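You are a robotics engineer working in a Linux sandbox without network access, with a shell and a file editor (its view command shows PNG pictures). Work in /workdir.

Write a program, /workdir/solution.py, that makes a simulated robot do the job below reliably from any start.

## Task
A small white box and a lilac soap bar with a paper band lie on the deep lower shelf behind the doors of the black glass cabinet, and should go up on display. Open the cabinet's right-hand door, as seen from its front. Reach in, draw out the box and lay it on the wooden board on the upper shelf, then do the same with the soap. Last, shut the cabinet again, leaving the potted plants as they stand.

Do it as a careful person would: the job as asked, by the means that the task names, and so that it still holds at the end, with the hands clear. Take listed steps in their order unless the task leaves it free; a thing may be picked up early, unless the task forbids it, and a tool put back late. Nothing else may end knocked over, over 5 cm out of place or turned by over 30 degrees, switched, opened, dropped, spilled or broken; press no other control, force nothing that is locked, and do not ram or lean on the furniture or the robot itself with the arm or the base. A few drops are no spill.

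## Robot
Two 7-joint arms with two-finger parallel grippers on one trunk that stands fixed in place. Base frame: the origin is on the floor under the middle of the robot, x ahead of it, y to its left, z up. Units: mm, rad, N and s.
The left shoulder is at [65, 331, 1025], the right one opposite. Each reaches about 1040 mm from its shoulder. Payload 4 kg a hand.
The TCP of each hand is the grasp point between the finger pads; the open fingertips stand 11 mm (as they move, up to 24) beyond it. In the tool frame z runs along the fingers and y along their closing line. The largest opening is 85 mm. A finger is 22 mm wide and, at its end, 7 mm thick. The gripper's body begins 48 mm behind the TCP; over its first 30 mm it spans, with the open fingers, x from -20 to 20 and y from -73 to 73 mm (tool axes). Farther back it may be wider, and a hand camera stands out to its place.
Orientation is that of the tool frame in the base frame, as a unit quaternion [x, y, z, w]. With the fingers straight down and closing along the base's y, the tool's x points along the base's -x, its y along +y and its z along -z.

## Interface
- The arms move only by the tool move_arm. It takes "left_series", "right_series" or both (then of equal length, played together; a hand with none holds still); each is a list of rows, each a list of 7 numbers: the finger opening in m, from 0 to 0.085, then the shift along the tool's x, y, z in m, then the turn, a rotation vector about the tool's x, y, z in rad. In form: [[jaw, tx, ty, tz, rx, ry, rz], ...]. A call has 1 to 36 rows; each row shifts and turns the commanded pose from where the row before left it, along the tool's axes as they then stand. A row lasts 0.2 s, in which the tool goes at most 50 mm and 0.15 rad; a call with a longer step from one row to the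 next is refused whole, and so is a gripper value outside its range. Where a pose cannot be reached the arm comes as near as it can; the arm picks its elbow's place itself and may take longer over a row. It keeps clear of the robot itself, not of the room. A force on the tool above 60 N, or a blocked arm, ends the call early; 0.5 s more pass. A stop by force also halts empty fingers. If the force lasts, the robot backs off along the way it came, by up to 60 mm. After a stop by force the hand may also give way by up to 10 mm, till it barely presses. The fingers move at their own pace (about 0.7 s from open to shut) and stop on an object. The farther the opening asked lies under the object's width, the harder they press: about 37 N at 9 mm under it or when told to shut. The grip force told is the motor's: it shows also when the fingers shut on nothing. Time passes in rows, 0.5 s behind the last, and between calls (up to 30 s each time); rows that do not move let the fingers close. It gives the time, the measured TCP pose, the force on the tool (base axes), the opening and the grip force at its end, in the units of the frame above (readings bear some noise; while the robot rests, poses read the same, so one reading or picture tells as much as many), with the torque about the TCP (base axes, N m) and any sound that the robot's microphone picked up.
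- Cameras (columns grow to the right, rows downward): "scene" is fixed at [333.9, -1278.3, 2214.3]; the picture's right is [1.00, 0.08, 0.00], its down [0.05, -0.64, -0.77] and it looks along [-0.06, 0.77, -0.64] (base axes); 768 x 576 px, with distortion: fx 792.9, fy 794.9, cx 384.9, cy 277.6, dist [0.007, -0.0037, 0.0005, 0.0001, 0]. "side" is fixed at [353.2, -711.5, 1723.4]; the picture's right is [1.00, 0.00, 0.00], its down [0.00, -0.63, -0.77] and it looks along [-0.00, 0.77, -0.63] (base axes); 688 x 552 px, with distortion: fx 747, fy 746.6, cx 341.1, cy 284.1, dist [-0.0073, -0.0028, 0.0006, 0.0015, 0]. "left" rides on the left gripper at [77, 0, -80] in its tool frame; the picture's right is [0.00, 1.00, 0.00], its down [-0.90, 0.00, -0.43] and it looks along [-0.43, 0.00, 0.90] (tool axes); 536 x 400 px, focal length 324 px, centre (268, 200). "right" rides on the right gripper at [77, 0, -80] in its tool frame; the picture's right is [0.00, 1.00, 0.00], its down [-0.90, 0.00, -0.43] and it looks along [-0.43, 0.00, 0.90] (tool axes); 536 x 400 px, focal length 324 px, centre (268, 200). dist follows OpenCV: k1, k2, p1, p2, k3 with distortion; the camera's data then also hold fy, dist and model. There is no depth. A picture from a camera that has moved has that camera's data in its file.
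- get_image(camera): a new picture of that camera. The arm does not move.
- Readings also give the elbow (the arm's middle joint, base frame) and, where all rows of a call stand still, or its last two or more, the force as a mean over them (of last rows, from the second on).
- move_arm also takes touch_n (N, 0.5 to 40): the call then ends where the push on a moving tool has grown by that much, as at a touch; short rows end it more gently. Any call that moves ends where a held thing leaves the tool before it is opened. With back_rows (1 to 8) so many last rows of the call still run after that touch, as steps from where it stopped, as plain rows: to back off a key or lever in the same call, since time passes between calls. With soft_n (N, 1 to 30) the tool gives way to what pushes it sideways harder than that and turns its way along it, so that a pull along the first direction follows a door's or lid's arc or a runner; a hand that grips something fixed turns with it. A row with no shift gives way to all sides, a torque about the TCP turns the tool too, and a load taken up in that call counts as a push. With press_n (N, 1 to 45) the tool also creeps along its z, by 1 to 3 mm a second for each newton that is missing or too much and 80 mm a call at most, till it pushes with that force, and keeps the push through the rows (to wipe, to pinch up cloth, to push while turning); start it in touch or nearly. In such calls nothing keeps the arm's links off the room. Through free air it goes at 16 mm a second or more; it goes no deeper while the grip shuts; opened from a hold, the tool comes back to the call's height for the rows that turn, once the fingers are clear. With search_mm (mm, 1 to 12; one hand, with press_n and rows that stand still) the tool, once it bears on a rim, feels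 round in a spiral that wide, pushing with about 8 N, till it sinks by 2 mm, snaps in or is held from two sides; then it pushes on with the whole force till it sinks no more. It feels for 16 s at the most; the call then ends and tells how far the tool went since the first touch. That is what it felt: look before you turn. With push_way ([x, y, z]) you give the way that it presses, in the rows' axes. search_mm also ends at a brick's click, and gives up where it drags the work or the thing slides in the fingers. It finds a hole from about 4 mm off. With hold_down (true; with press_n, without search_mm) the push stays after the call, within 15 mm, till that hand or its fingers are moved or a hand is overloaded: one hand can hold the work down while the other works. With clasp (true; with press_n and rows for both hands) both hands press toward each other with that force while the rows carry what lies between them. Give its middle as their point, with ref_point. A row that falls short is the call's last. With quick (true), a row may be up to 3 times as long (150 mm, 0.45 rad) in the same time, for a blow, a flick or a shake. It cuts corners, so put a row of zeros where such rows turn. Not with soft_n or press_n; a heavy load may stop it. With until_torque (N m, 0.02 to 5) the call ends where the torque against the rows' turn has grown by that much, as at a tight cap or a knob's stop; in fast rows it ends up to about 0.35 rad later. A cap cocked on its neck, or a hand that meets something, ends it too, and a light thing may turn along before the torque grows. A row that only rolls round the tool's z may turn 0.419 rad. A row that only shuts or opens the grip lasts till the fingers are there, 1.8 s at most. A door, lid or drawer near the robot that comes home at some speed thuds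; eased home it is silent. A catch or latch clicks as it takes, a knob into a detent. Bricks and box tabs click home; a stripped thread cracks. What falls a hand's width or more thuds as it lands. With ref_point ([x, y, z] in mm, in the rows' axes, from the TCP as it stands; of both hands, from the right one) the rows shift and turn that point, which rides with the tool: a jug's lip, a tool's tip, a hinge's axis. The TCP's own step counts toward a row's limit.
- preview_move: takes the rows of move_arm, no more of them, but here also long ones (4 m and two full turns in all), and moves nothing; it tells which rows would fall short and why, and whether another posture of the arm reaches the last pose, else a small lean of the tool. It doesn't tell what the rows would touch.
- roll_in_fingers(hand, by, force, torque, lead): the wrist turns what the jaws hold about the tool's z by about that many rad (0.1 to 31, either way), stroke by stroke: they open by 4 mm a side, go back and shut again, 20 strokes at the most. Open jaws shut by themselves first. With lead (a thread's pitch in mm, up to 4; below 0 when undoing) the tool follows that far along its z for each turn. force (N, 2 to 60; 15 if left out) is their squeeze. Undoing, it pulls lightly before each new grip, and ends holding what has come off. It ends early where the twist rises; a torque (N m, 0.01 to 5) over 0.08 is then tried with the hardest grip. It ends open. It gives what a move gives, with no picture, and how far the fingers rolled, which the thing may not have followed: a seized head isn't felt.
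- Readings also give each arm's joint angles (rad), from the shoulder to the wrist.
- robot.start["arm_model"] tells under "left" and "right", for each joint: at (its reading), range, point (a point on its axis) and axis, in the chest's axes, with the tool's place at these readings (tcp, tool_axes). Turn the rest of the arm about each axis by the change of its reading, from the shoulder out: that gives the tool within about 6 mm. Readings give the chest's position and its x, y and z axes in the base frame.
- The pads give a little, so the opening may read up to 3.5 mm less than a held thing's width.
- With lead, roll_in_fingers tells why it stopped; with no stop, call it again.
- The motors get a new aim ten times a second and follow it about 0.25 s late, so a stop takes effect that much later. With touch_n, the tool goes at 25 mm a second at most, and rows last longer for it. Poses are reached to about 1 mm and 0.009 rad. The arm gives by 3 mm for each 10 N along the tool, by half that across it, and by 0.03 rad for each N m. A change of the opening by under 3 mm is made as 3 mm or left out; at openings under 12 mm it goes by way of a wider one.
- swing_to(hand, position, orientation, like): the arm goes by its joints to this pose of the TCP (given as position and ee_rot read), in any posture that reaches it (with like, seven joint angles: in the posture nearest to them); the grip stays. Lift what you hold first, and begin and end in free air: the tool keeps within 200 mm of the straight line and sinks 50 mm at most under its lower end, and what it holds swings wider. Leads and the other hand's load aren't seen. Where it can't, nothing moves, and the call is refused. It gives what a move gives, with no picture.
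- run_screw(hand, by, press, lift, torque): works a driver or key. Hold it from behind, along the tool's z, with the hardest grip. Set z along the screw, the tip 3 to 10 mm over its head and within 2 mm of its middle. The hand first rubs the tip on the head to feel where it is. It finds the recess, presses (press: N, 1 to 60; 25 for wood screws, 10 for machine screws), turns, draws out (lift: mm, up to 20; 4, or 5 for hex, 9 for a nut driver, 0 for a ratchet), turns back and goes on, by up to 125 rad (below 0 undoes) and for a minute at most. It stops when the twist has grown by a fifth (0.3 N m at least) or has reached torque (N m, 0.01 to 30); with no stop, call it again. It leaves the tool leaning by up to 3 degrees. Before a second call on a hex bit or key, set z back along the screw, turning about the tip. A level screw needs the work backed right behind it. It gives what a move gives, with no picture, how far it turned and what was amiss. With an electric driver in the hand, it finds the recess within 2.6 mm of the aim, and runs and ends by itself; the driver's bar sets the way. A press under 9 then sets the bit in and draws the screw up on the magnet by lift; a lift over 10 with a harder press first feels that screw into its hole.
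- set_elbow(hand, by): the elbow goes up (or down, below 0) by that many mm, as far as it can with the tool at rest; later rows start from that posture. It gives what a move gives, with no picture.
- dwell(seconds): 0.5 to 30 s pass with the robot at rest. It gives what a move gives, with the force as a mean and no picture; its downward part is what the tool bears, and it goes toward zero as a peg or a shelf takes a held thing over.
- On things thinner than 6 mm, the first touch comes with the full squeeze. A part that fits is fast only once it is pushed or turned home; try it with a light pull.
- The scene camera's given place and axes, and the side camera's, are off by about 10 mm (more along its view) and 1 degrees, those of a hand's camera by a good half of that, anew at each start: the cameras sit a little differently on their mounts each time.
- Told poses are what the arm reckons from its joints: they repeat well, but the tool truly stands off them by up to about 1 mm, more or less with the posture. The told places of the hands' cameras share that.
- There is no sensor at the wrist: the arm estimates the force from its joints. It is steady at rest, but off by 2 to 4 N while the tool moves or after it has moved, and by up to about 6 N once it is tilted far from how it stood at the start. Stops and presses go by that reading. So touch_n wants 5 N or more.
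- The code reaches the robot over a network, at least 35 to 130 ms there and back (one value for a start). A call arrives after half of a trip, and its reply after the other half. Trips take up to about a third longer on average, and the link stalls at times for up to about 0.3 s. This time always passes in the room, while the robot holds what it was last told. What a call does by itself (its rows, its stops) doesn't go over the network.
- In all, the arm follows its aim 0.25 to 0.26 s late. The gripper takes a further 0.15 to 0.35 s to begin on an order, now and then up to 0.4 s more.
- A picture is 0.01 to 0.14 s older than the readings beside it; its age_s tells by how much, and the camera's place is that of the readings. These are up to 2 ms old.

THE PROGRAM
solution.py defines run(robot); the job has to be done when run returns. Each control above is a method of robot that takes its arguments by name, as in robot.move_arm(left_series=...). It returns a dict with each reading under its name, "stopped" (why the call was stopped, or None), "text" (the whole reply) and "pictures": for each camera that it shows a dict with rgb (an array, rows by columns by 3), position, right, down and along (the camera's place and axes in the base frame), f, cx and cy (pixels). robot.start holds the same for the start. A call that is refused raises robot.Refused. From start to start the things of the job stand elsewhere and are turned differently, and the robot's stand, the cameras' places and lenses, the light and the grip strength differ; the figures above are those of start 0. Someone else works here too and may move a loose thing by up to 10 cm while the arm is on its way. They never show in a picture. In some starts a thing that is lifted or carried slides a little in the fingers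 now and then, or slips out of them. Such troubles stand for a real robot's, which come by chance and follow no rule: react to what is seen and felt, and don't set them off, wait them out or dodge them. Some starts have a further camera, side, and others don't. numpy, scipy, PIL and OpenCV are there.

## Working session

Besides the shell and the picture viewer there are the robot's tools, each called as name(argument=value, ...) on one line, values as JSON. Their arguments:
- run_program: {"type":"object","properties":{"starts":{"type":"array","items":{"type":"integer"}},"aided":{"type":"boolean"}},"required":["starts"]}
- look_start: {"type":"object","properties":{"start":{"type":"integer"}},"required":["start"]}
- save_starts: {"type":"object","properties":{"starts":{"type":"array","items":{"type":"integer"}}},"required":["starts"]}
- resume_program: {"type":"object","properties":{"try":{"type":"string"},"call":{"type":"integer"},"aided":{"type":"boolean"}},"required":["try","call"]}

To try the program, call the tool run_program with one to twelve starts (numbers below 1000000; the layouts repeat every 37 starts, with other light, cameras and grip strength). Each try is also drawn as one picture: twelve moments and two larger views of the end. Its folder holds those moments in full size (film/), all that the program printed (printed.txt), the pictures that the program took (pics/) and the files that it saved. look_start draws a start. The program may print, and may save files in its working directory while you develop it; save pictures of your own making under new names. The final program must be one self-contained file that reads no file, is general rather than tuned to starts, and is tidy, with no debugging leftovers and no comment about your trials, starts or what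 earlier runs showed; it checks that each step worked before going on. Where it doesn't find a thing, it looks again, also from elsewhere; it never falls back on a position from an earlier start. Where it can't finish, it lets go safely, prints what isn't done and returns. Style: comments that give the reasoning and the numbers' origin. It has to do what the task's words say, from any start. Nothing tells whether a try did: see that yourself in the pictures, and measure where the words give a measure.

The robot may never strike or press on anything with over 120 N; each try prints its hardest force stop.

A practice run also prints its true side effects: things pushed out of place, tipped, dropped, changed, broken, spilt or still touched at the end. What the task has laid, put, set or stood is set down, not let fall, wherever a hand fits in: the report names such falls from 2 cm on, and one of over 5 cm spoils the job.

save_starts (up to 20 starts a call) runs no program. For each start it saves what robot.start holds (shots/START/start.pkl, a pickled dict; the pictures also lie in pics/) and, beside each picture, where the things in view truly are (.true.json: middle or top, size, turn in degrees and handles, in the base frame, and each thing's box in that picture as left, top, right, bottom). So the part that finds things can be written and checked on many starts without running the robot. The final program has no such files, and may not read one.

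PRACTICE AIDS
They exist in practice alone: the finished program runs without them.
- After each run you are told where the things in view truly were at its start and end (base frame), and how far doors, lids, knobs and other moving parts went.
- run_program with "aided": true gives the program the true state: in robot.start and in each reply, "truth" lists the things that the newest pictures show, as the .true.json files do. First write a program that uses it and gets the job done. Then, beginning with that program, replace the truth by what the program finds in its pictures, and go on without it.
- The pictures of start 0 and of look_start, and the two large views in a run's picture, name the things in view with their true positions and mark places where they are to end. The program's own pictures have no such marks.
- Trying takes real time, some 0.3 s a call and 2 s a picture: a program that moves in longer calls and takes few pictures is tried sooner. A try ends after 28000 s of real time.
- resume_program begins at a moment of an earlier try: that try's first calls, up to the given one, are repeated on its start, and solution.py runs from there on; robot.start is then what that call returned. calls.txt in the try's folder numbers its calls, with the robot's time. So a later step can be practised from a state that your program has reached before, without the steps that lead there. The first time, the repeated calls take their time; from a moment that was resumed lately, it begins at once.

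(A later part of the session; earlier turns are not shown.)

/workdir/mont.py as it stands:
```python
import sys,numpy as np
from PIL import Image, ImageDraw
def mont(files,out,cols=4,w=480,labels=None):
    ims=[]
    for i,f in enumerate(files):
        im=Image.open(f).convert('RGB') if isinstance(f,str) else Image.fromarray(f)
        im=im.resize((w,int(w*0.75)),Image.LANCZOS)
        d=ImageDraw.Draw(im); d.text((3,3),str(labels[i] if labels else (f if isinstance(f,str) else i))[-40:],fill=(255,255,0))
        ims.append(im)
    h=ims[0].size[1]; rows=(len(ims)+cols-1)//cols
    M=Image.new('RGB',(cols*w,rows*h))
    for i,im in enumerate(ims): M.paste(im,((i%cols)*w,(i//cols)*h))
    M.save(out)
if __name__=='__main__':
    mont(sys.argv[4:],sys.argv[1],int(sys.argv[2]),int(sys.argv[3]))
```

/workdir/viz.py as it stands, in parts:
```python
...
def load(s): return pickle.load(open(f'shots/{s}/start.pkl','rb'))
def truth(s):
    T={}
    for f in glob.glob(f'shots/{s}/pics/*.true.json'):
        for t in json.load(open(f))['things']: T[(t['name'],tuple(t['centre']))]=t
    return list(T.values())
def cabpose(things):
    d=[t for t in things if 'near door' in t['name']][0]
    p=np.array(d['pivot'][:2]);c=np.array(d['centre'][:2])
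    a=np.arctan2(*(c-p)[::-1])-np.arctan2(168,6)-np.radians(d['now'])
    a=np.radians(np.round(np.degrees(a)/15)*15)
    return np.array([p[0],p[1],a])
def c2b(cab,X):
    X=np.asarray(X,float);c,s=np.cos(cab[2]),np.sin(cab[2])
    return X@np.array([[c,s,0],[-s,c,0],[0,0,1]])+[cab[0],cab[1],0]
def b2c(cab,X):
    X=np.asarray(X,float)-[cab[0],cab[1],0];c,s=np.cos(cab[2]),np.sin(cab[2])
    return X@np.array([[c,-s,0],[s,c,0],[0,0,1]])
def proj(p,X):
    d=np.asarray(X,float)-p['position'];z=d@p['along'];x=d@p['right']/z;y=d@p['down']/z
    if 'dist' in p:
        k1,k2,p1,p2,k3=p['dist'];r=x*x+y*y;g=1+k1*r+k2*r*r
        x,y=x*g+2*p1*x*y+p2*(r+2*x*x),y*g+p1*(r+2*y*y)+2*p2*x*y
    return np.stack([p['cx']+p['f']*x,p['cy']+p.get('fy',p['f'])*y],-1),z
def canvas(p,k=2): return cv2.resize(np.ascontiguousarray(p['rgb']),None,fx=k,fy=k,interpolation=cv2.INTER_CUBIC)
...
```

View /workdir/tmp/m1.png

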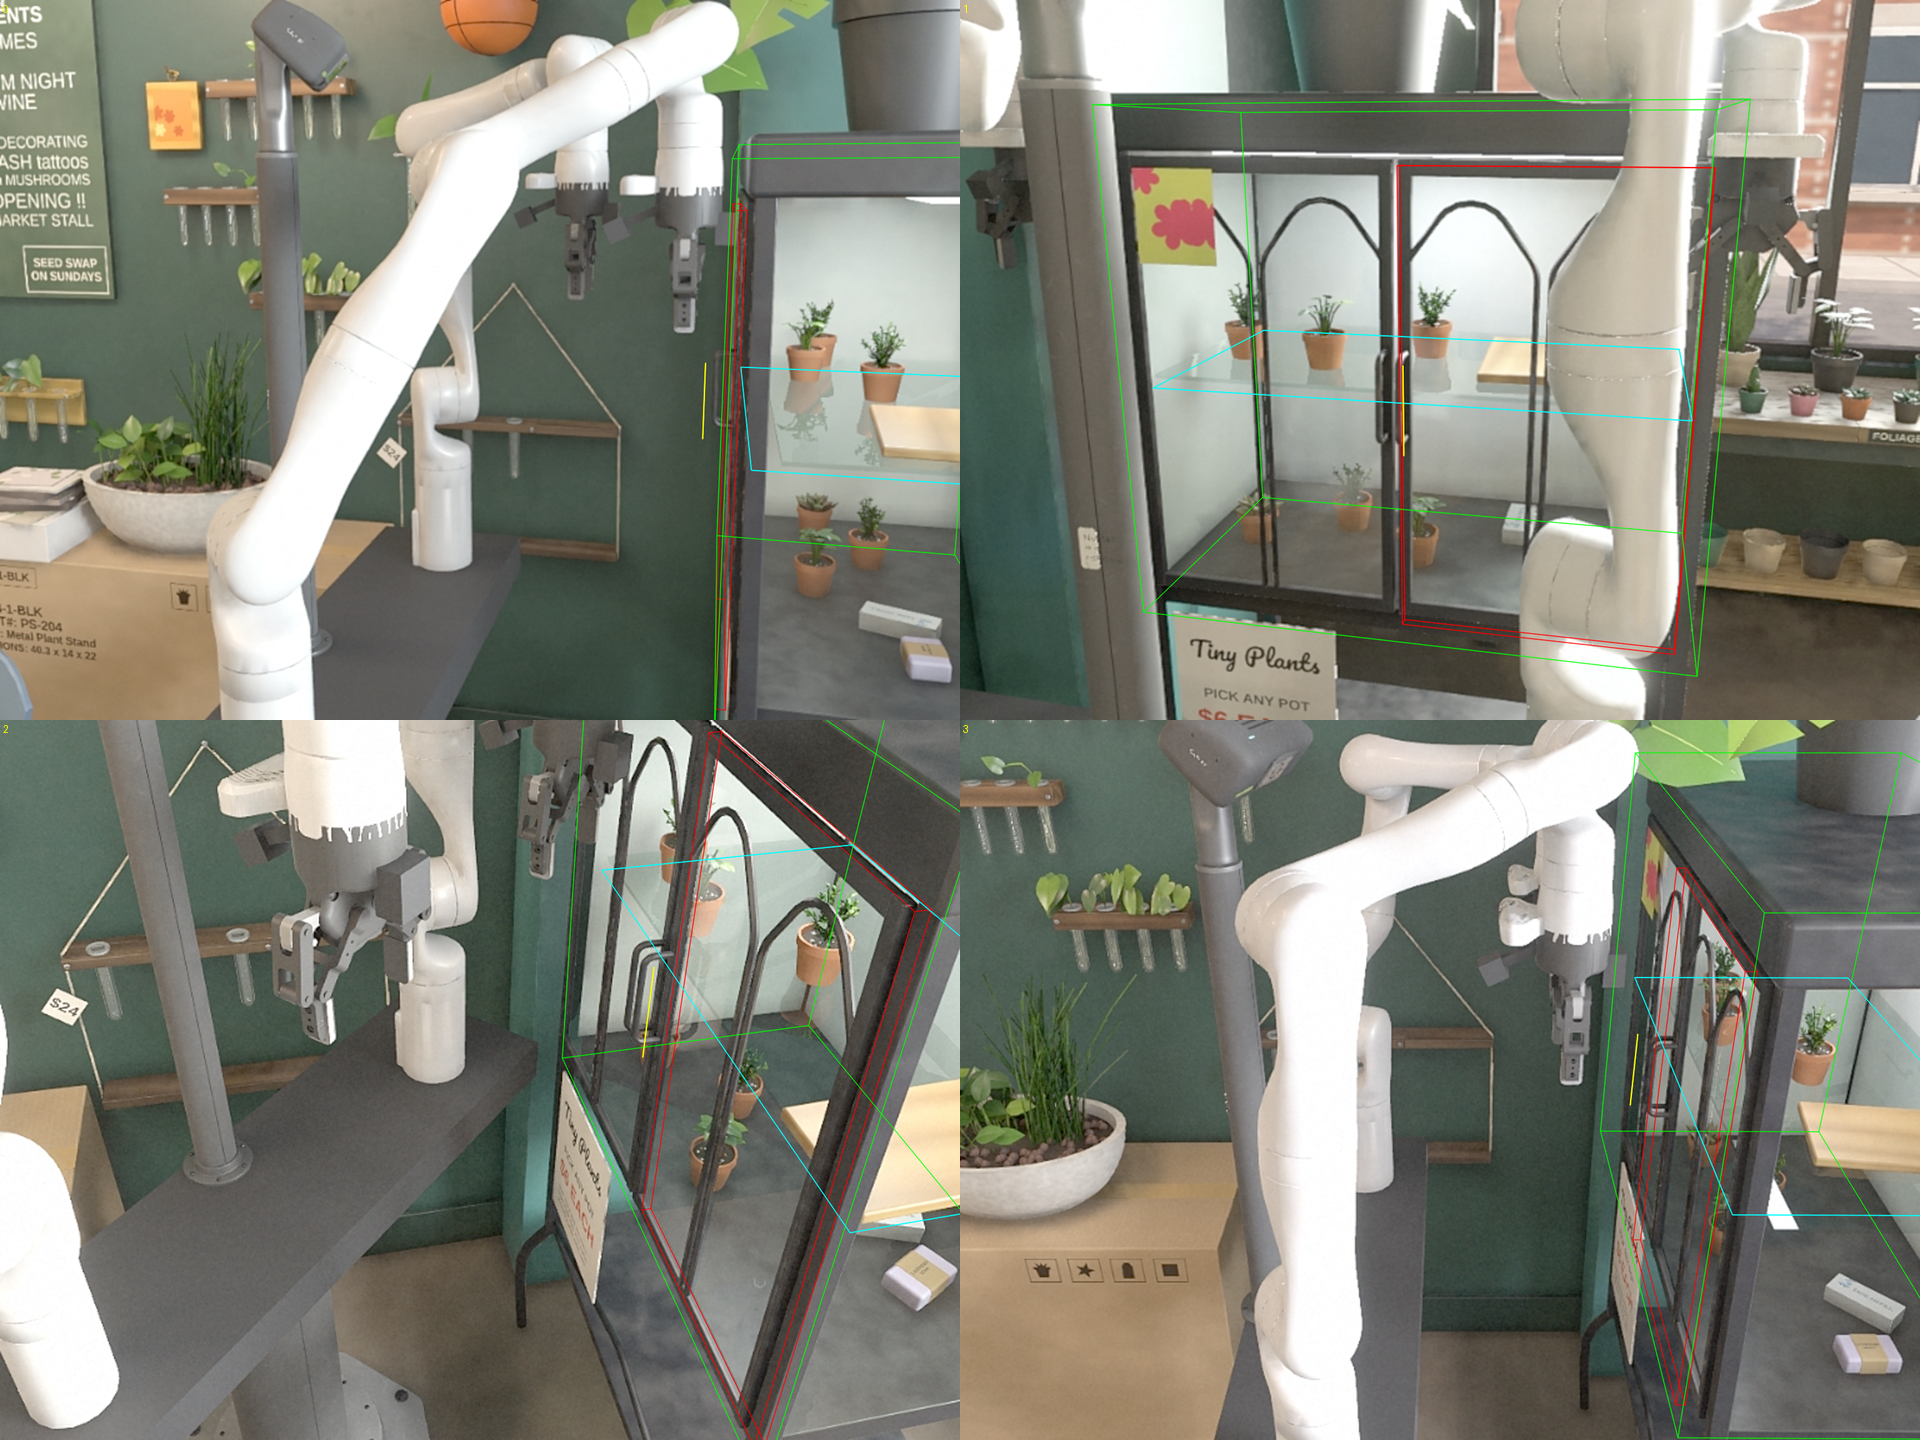

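```bash
cd /workdir; cat > p1_kin.py <<'E'
import numpy as np
from scipy.spatial.transform import Rotation


def unit(v):
    v = np.asarray(v, float)
    return v / np.linalg.norm(v, axis=-1, keepdims=True)


def turn(rotvec):
    return Rotation.from_rotvec(rotvec).as_matrix()


def about_z(angle):
    c, s = np.cos(angle), np.sin(angle)
    return np.array([[c, -s, 0.0], [s, c, 0.0], [0.0, 0.0, 1.0]])


def tool_axes(z, x):
    """Tool frame (columns x, y, z) with the fingers along z and the camera toward x."""
    z = unit(z)
    x = unit(np.asarray(x, float) - z * np.dot(x, z))
    return np.stack([x, np.cross(z, x), z], axis=1)


def wrap(angle):
    return (angle + np.pi) % (2 * np.pi) - np.pi


HAND_BALLS = [(0, 0, -128, 42), (0, 0, -100, 41), (0, 18, -72, 28), (0, -18, -72, 28),
              (77, 0, -80, 24), (52, 0, -100, 14), (-45, 0, -95, 26), (-45, 0, -115, 22),
              (55, 22, -162, 22), (55, -22, -162, 22), (72, 28, -162, 18), (72, -28, -162, 18), (72, 0, -162, 18)]


def finger_balls(opening):
    half = opening / 2
    reach = 11 + 13 * np.sqrt(max(0.0, 1 - (opening / 85) ** 2))
    balls = []
    for side in (-1, 1):
        for x in (-6, 6):
            balls.append((x, side * (half + 3.5), reach - 5, 6))
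            balls.append((x, side * (half + 3.5), reach - 16, 7))
        balls.append((0, side * (half + 9), reach - 32, 15))
        balls.append((0, side * (half + 14), reach - 52, 20))
        balls.append((0, side * (half * 0.5 + 32), -66, 22))
    return balls


class Arm:
    def __init__(self, start, hand):
        model = start["arm_model"][hand]
        points, axes = np.array(model["point"], float), unit(model["axis"])
        tcp, tool = np.array(model["tcp"], float), np.array(model["tool_axes"], float).T
        for i in range(7):
            back = turn(-axes[i] * model["at"][i])
            points[i + 1:] = (points[i + 1:] - points[i]) @ back.T + points[i]
            axes[i + 1:] = axes[i + 1:] @ back.T
            tcp, tool = back @ (tcp - points[i]) + points[i], back @ tool
        chest = np.array(start["chest position"], float)
        self.hand, self.points, self.axes = hand, points + chest, axes
        self.tcp, self.tool = tcp + chest, Rotation.from_matrix(tool).as_matrix()
        self.low, self.high = (np.array(model["range"]) + [0.05, -0.05]).T
        self.skew = np.array([np.cross(np.eye(3), a) for a in axes])
        self.shoulder = np.r_[self.points[0, :2], self.points[1, 2]]
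        self.wrist_back = np.linalg.norm(self.tcp - self.points[5])
        p, side = self.points, np.array([0.0, 1.0, 0.0])
        up = np.array([0.0, 0.0, 1.0])
        balls = [(0, p[0] - up * d, 52) for d in (120, 70, 20)]
        balls += [(1, p[0] + up * d, 50) for d in (30, 80)]
        for link, joint, radius, half in ((2, 1, 50, 18), (3, 3, 50, 18), (5, 5, 40, 16)):
            balls += [(link, p[joint] + side * s * half, radius) for s in (-1, 1)]
        balls += [(3, p[2] + up * d, 52) for d in (-155, -105, -55, 0, 55, 105, 155)]
        balls += [(4, p[4] + up * d, r) for d, r in ((-155, 52), (-110, 50), (-70, 46), (-35, 42), (0, 40), (35, 42), (68, 44))]
        balls += [(6, p[5] + up * d, r) for d, r in ((38, 45), (72, 43), (106, 41), (140, 42))]
        self.ball_link = np.array([b[0] for b in balls])
        self.ball_at = np.array([b[1] for b in balls])
        self.ball_radius = np.array([b[2] for b in balls], float)

    def links(self, q):
        """Turn and shift of the links 0..7 against the stretched arm, for joint angles q (n, 7)."""
        q = np.atleast_2d(q)
        rot, shift = np.empty((len(q), 8, 3, 3)), np.empty((len(q), 8, 3))
        rot[:, 0], shift[:, 0] = np.eye(3), 0.0
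        sin, cos = np.sin(q)[:, :, None, None], np.cos(q)[:, :, None, None]
        steps = np.eye(3) + sin * self.skew + (1 - cos) * (self.skew @ self.skew)
        for i in range(7):
            rot[:, i + 1] = rot[:, i] @ steps[:, i]
            shift[:, i + 1] = shift[:, i] + (rot[:, i] - rot[:, i + 1]) @ self.points[i]
        return rot, shift

    def pose(self, q):
        rot, shift = self.links(q)
        position, axes = rot[:, 7] @ self.tcp + shift[:, 7], rot[:, 7] @ self.tool
        return (position, axes) if np.ndim(q) > 1 else (position[0], axes[0])

    def jacobian(self, q):
        rot, shift = self.links(q)
        position, tool = rot[:, 7] @ self.tcp + shift[:, 7], rot[:, 7] @ self.tool
        axes = np.einsum("nkij,kj->nki", rot[:, :7], self.axes)
        points = np.einsum("nkij,kj->nki", rot[:, :7], self.points) + shift[:, :7]
        rows = np.concatenate([np.cross(axes, position[:, None] - points), 300 * axes], axis=2)
        return position, tool, rows.transpose(0, 2, 1)

    def refine(self, q, position, axes, rounds=5):
        q = np.array(np.atleast_2d(q), float)
        for i in range(rounds + 1):
            at, tool, jac = self.jacobian(q)
            miss = np.concatenate([position - at, 150 * np.cross(tool, np.broadcast_to(axes, tool.shape), axis=1).sum(axis=2)], axis=1)
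            if i == rounds or np.abs(miss).max() < 0.01:
                break
            step = jac.transpose(0, 2, 1) @ np.linalg.solve(jac @ jac.transpose(0, 2, 1) + 9 * np.eye(6), miss[:, :, None])
            q += np.clip(step[:, :, 0], -0.3, 0.3)
        good = (np.linalg.norm(miss, axis=1) < 0.5) & (np.einsum("nij,nij->n", tool, np.broadcast_to(axes, tool.shape)) > 2.9)
        return q, good & np.all((q >= self.low) & (q <= self.high), axis=1)

    def postures(self, position, axes, count=36):
        """All postures (n, 7) for a tool pose: the elbow goes round the shoulder-wrist line in count steps."""
        upper, fore = self.points[3, 2] - self.points[1, 2], self.points[5, 2] - self.points[3, 2]
        line = position - axes[:, 2] * self.wrist_back - self.shoulder
        span = np.linalg.norm(line)
        bend = (span ** 2 - upper ** 2 - fore ** 2) / (2 * upper * fore)
        if not np.cos(self.high[3]) < bend < np.cos(0.2):
            return np.empty((0, 7))
        bend, line = np.arccos(bend), line / span
        lean = np.arctan2(fore * np.sin(bend), upper + fore * np.cos(bend))
        ring = tool_axes(line, [0.01, 0.0, 1.0])
        swivel = np.arange(count)[:, None] * 2 * np.pi / count
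        out = np.cos(swivel) * ring[:, 0] + np.sin(swivel) * ring[:, 1]
        z = np.cos(lean) * line + np.sin(lean) * out
        x = np.sin(lean) * line - np.cos(lean) * out
        upper_rot = np.stack([x, np.cross(z, x), z], axis=2)
        wrist_rot = (upper_rot @ turn([0, bend, 0])).transpose(0, 2, 1) @ axes @ self.tool.T

        def euler(m, flip):
            return np.stack([np.arctan2(flip * m[:, 1, 2], flip * m[:, 0, 2]), flip * np.arccos(np.clip(m[:, 2, 2], -1, 1)),
                             np.arctan2(flip * m[:, 2, 1], -flip * m[:, 2, 0])], axis=1)

        q = np.concatenate([np.c_[euler(upper_rot, a), np.full(count, bend), euler(wrist_rot, b)]
                            for a in (1, -1) for b in (1, -1)]) * np.sign(self.axes.sum(axis=1))
        q = q[np.all((q > self.low - 0.05) & (q < self.high + 0.05), axis=1)]
        if not len(q):
            return q
        q, good = self.refine(q, position, axes)
        return q[good]

    def balls(self, q, hand_balls):
        rot, shift = self.links(q)
        arm = np.einsum("nkij,kj->nki", rot[:, self.ball_link], self.ball_at) + shift[:, self.ball_link]
        local = hand_balls[:, :3] @ self.tool.T + self.tcp
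        hand = local @ rot[:, 7].transpose(0, 2, 1) + shift[:, 7, None]
        return np.concatenate([arm, hand], axis=1), np.r_[self.ball_radius, hand_balls[:, 3]]
E
cat > v2.py <<'E'
from viz import *
import p1_kin as K, time
tiles=[]
for s,c,roi in ((4,'scene',(150,0,700,412)),(36,'side',(330,0,688,552)),(7,'scene',(50,0,500,337)),(33,'side',(0,0,688,516))):
    st=load(s);p=st['pictures'][c];im=canvas(p,3)
    im=(255*(im/255.)**.8).astype(np.uint8)
    for h in ('left','right'):
        a=K.Arm(st,h);q=np.array(st[h+'_joint angles'])
        X,r=a.balls(q,np.array(K.HAND_BALLS+K.finger_balls(85),float))
        uv,z=proj(p,X[0]);m=np.zeros(im.shape[:2],np.uint8)
        for u,zz,rr in zip(uv,z,r):
            if zz>50: cv2.circle(m,(int(u[0]*3),int(u[1]*3)),int(3*rr*p['f']/zz),255,-1)
        cs,_=cv2.findContours(m,cv2.RETR_LIST,cv2.CHAIN_APPROX_NONE);cv2.drawContours(im,cs,-1,(255,0,0) if h=='left' else (0,0,255),2)
        pos,R=a.pose(q);t=time.time();Q=a.postures(pos,R);print(pos,st[h+'_position'],len(Q),np.abs(Q-q).max(1).min(),time.time()-t)
    tiles.append(im[roi[1]*3:roi[3]*3,roi[0]*3:roi[2]*3].copy())
from mont import mont
mont(tiles,'tmp/m1.png',2,800)
E
python3 v2.py
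```

```text
[ 302.40174951  224.21261036 1218.55613122] [302.0, 224.1, 1218.6] 32 0.1617349073998633 0.001986980438232422Traceback (most recent call last):
  File "/workdir/v2.py", line 14, in <module>
    pos,R=a.pose(q);t=time.time();Q=a.postures(pos,R);print(pos,st[h+'_position'],len(Q),np.abs(Q-q).max(1).min(),time.time()-t)
                                                                                         ~~~~~~~~~~~~~~~~~~~~~~^^
    return umr_minimum(a, axis, None, out, keepdims, initial, where)
ValueError: zero-size array to reduction operation minimum which has no identity
```

View /workdir/tmp/m1.png

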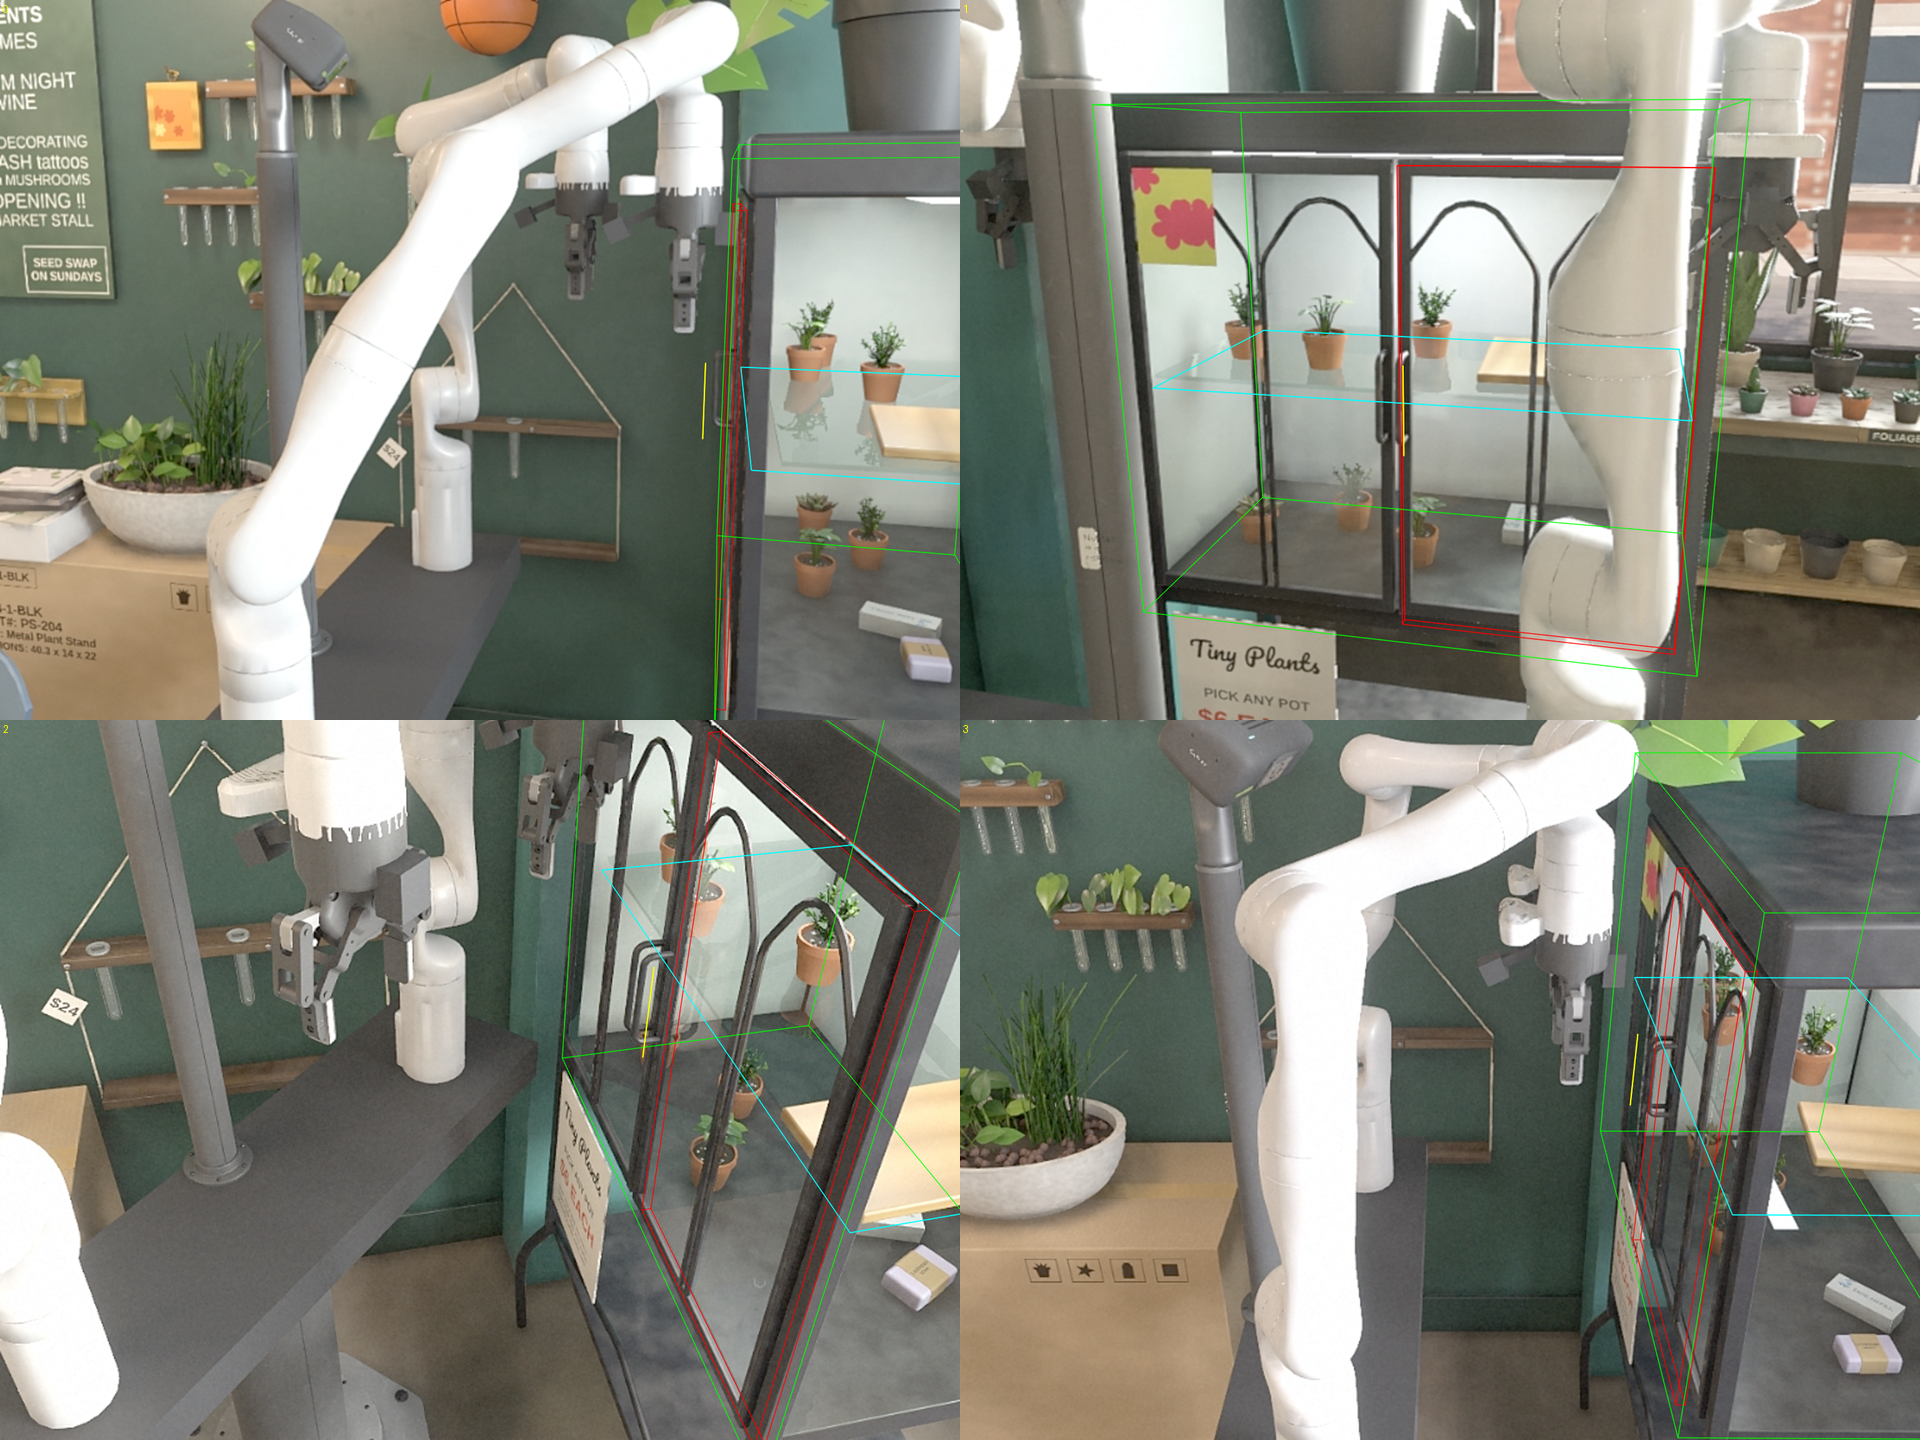

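```bash
cd /workdir; sed -i 's/np.abs(Q-q).max(1).min(),/np.abs(Q-q).max(1).min(initial=9),/' v2.py; python3 v2.py
```

```text
[ 302.40174951  224.21261036 1218.55613122] [302.0, 224.1, 1218.6] 32 0.1617349073998633 0.0019061565399169922
[ 459.47971822  -20.33172776 1217.24186248] [459.1, -20.1, 1217.3] 0 9.0 0.00044155120849609375
[ 373.34573046  335.63535588 1218.61736039] [374.0, 335.2, 1218.7] 35 0.047821885545523024 0.0016474723815917969
[ 312.09718844 -444.72684495 1218.7652197 ] [312.6, -444.0, 1218.7] 31 0.061993624586205665 0.0013611316680908203
[ 324.19569959  191.20218709 1218.94692619] [324.1, 191.5, 1218.6] 34 0.21690432383350677 0.002199411392211914
[ 342.15437975 -154.86239799 1246.5887333 ] [342.2, -154.6, 1246.3] 19 0.023436491013870152 0.0012292861938476562
[748.82342199 158.69525738 450.64258922] [748.9, 158.5, 450.6] 45 0.00027937597859306607 0.001516580581665039
[ 362.10781624 -100.35847406 1218.40640797] [362.4, -100.5, 1218.5] 29 0.005724077063871329 0.0012595653533935547
```

View /workdir/tmp/m1.png

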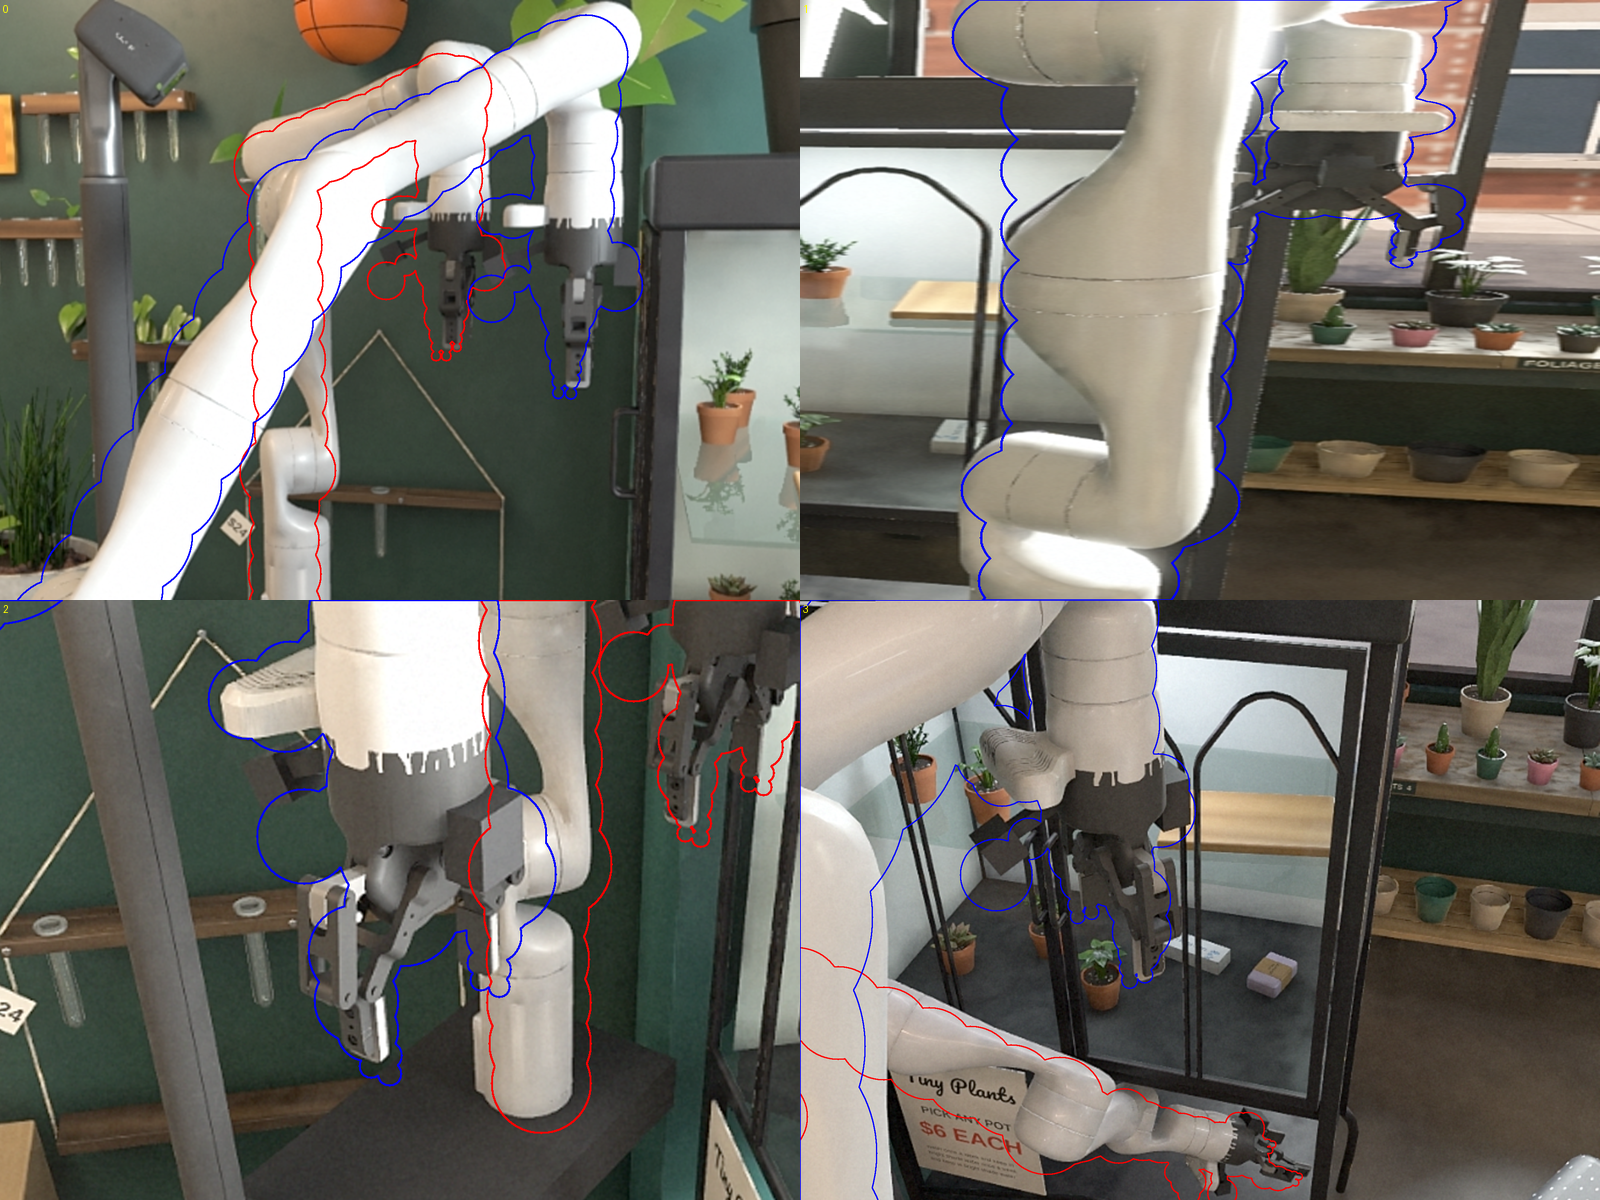

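```bash
cd /workdir; cat > ortho.py <<'E'
from viz import *
def rect(p,X):
    uv,z=proj(p,X.reshape(-1,3));uv=uv.reshape(X.shape[:2]+(2,)).astype(np.float32)-.5;z=z.reshape(X.shape[:2])
    h,w=p['rgb'].shape[:2]
    im=cv2.remap(np.ascontiguousarray(p['rgb']),uv[...,0],uv[...,1],cv2.INTER_LINEAR).astype(np.float32)
    ok=(z>30)&(uv[...,0]>0)&(uv[...,0]<w-1)&(uv[...,1]>0)&(uv[...,1]<h-1)
    im[~ok]=np.nan;return im
def plane(ax,val,ra,rb,res):
    # image columns along ra (first other axis), rows along rb
    a=np.arange(ra[1],ra[2],res*np.sign(ra[2]-ra[1]));b=np.arange(rb[1],rb[2],res*np.sign(rb[2]-rb[1]))
    X=np.zeros((len(b),len(a),3));X[...,ax]=val;X[...,ra[0]]=a[None];X[...,rb[0]]=b[:,None];return X,a,b
def grid(im,a,b,step=100,gam=.6):
    im=(255*(np.nan_to_num(im)/255.).clip(0,1)**gam).astype(np.uint8).copy()
    for arr,vert in ((a,1),(b,0)):
        for g in np.arange(np.ceil(arr.min()/step)*step,arr.max(),step):
            i=int(np.argmin(abs(arr-g)))
            if vert: im[::6,i]=(255,255,0);cv2.putText(im,str(int(g)),(i+2,10),0,.35,(0,255,255))
            else: im[i,::6]=(255,255,0);cv2.putText(im,str(int(g)),(0,i-2),0,.35,(0,255,255))
    return im
def hcat(ims):
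    H=max(i.shape[0] for i in ims);return np.concatenate([np.pad(i,((0,H-i.shape[0]),(0,6),(0,0))) for i in ims],1)
E
cat > v3.py <<'E'
from ortho import *
import warnings;warnings.simplefilter('ignore')
P=[]
for s in range(37):
    st=load(s);cab=cabpose(truth(s))
    for c in ('scene','side'): P.append((st['pictures'][c],cab))
out=[]
X,a,b=plane(2,740,(0,-250,300),(1,550,-550),2);out.append(grid(np.nanmedian([rect(p,X) for p,c in P],0),a,b))
X,a,b=plane(1,0,(0,-300,300),(2,1700,0),3);out.append(grid(np.nanmedian([rect(p,X) for p,c in P if abs(p['position'][1])>500],0),a,b))
X,a,b=plane(1,-25,(0,-100,520),(2,1500,400),2);out.append(grid(np.nanmedian([rect(p,c2b(c,X)) for p,c in P if b2c(c,p['position'])[1]<-300],0),a,b))
X,a,b=plane(2,1049,(0,-100,520),(1,800,-100),2);out.append(grid(np.nanmedian([rect(p,c2b(c,X)) for p,c in P if b2c(c,p['position'])[1]<-300],0),a,b))
X,a,b=plane(2,743,(0,-100,520),(1,800,-100),2);out.append(grid(np.nanmedian([rect(p,c2b(c,X)) for p,c in P if b2c(c,p['position'])[1]<-300],0),a,b))
Image.fromarray(hcat(out)).save('tmp/m1.png')
E
python3 v3.py
```

```text
(no output)
```

View /workdir/tmp/m1.png

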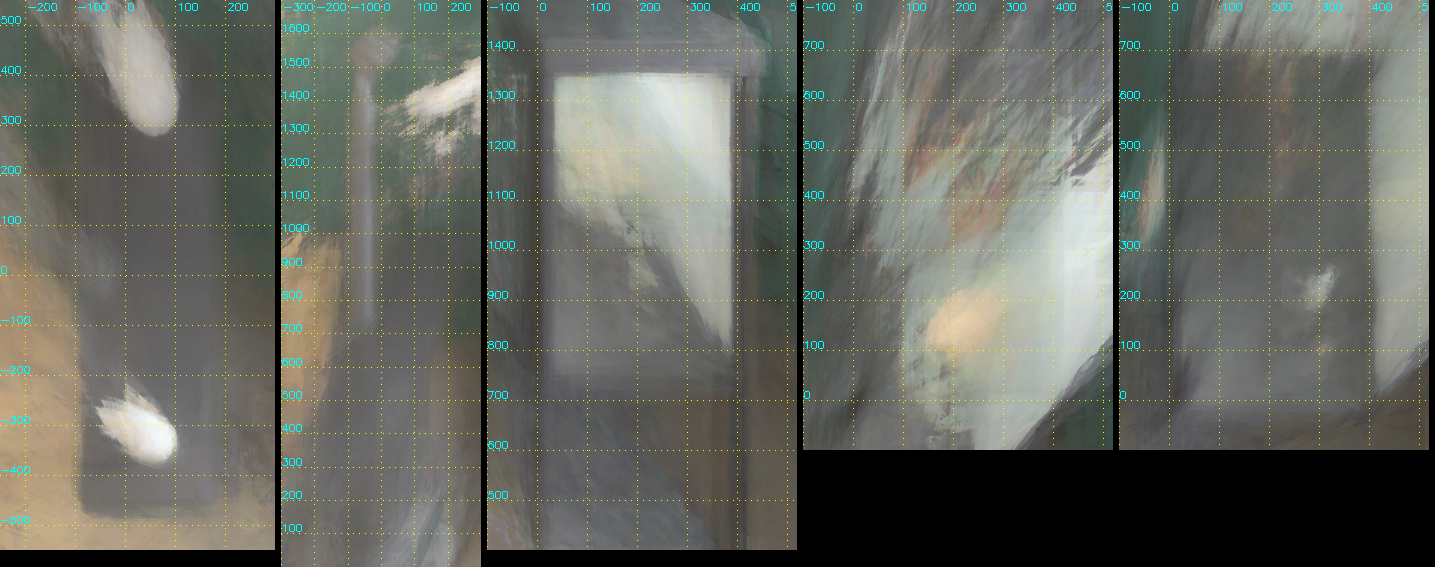

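```bash
cd /workdir; cat > v3.py <<'E'
from ortho import *
import warnings;warnings.simplefilter('ignore')
P=[];H=[]
for s in range(37):
    st=load(s);cab=cabpose(truth(s))
    for c in ('scene','side'): P.append((st['pictures'][c],cab))
    for c in ('left','right'): 
        if st['pictures'][c]['position'][2]>1000: H.append((st['pictures'][c],cab))
out=[]
X,a,b=plane(2,0,(0,-1200,600),(1,1400,-800),4);out.append(grid(np.nanmedian([rect(p,c2b(c,X)) for p,c in H+P[::3]],0),a,b,200))
X,a,b=plane(2,720,(0,-1400,400),(1,1400,-800),4);out.append(grid(np.nanmedian([rect(p,c2b(c,X)) for p,c in P+H],0),a,b,200))
for v in (720,1000):
  X,a,b=plane(1,v,(0,-1200,400),(2,2000,0),4);out.append(grid(np.nanmedian([rect(p,c2b(c,X)) for p,c in P if b2c(c,p['position'])[1]<-300],0),a,b,200))
Image.fromarray(hcat(out)).save('tmp/m1.png')
from mont import mont
mont([f'shots/{s}/pics/000_left.png' for s in (36,6,16,23)],'tmp/m2.png',4,480)
E
python3 v3.py
```

```text
(no output)
```

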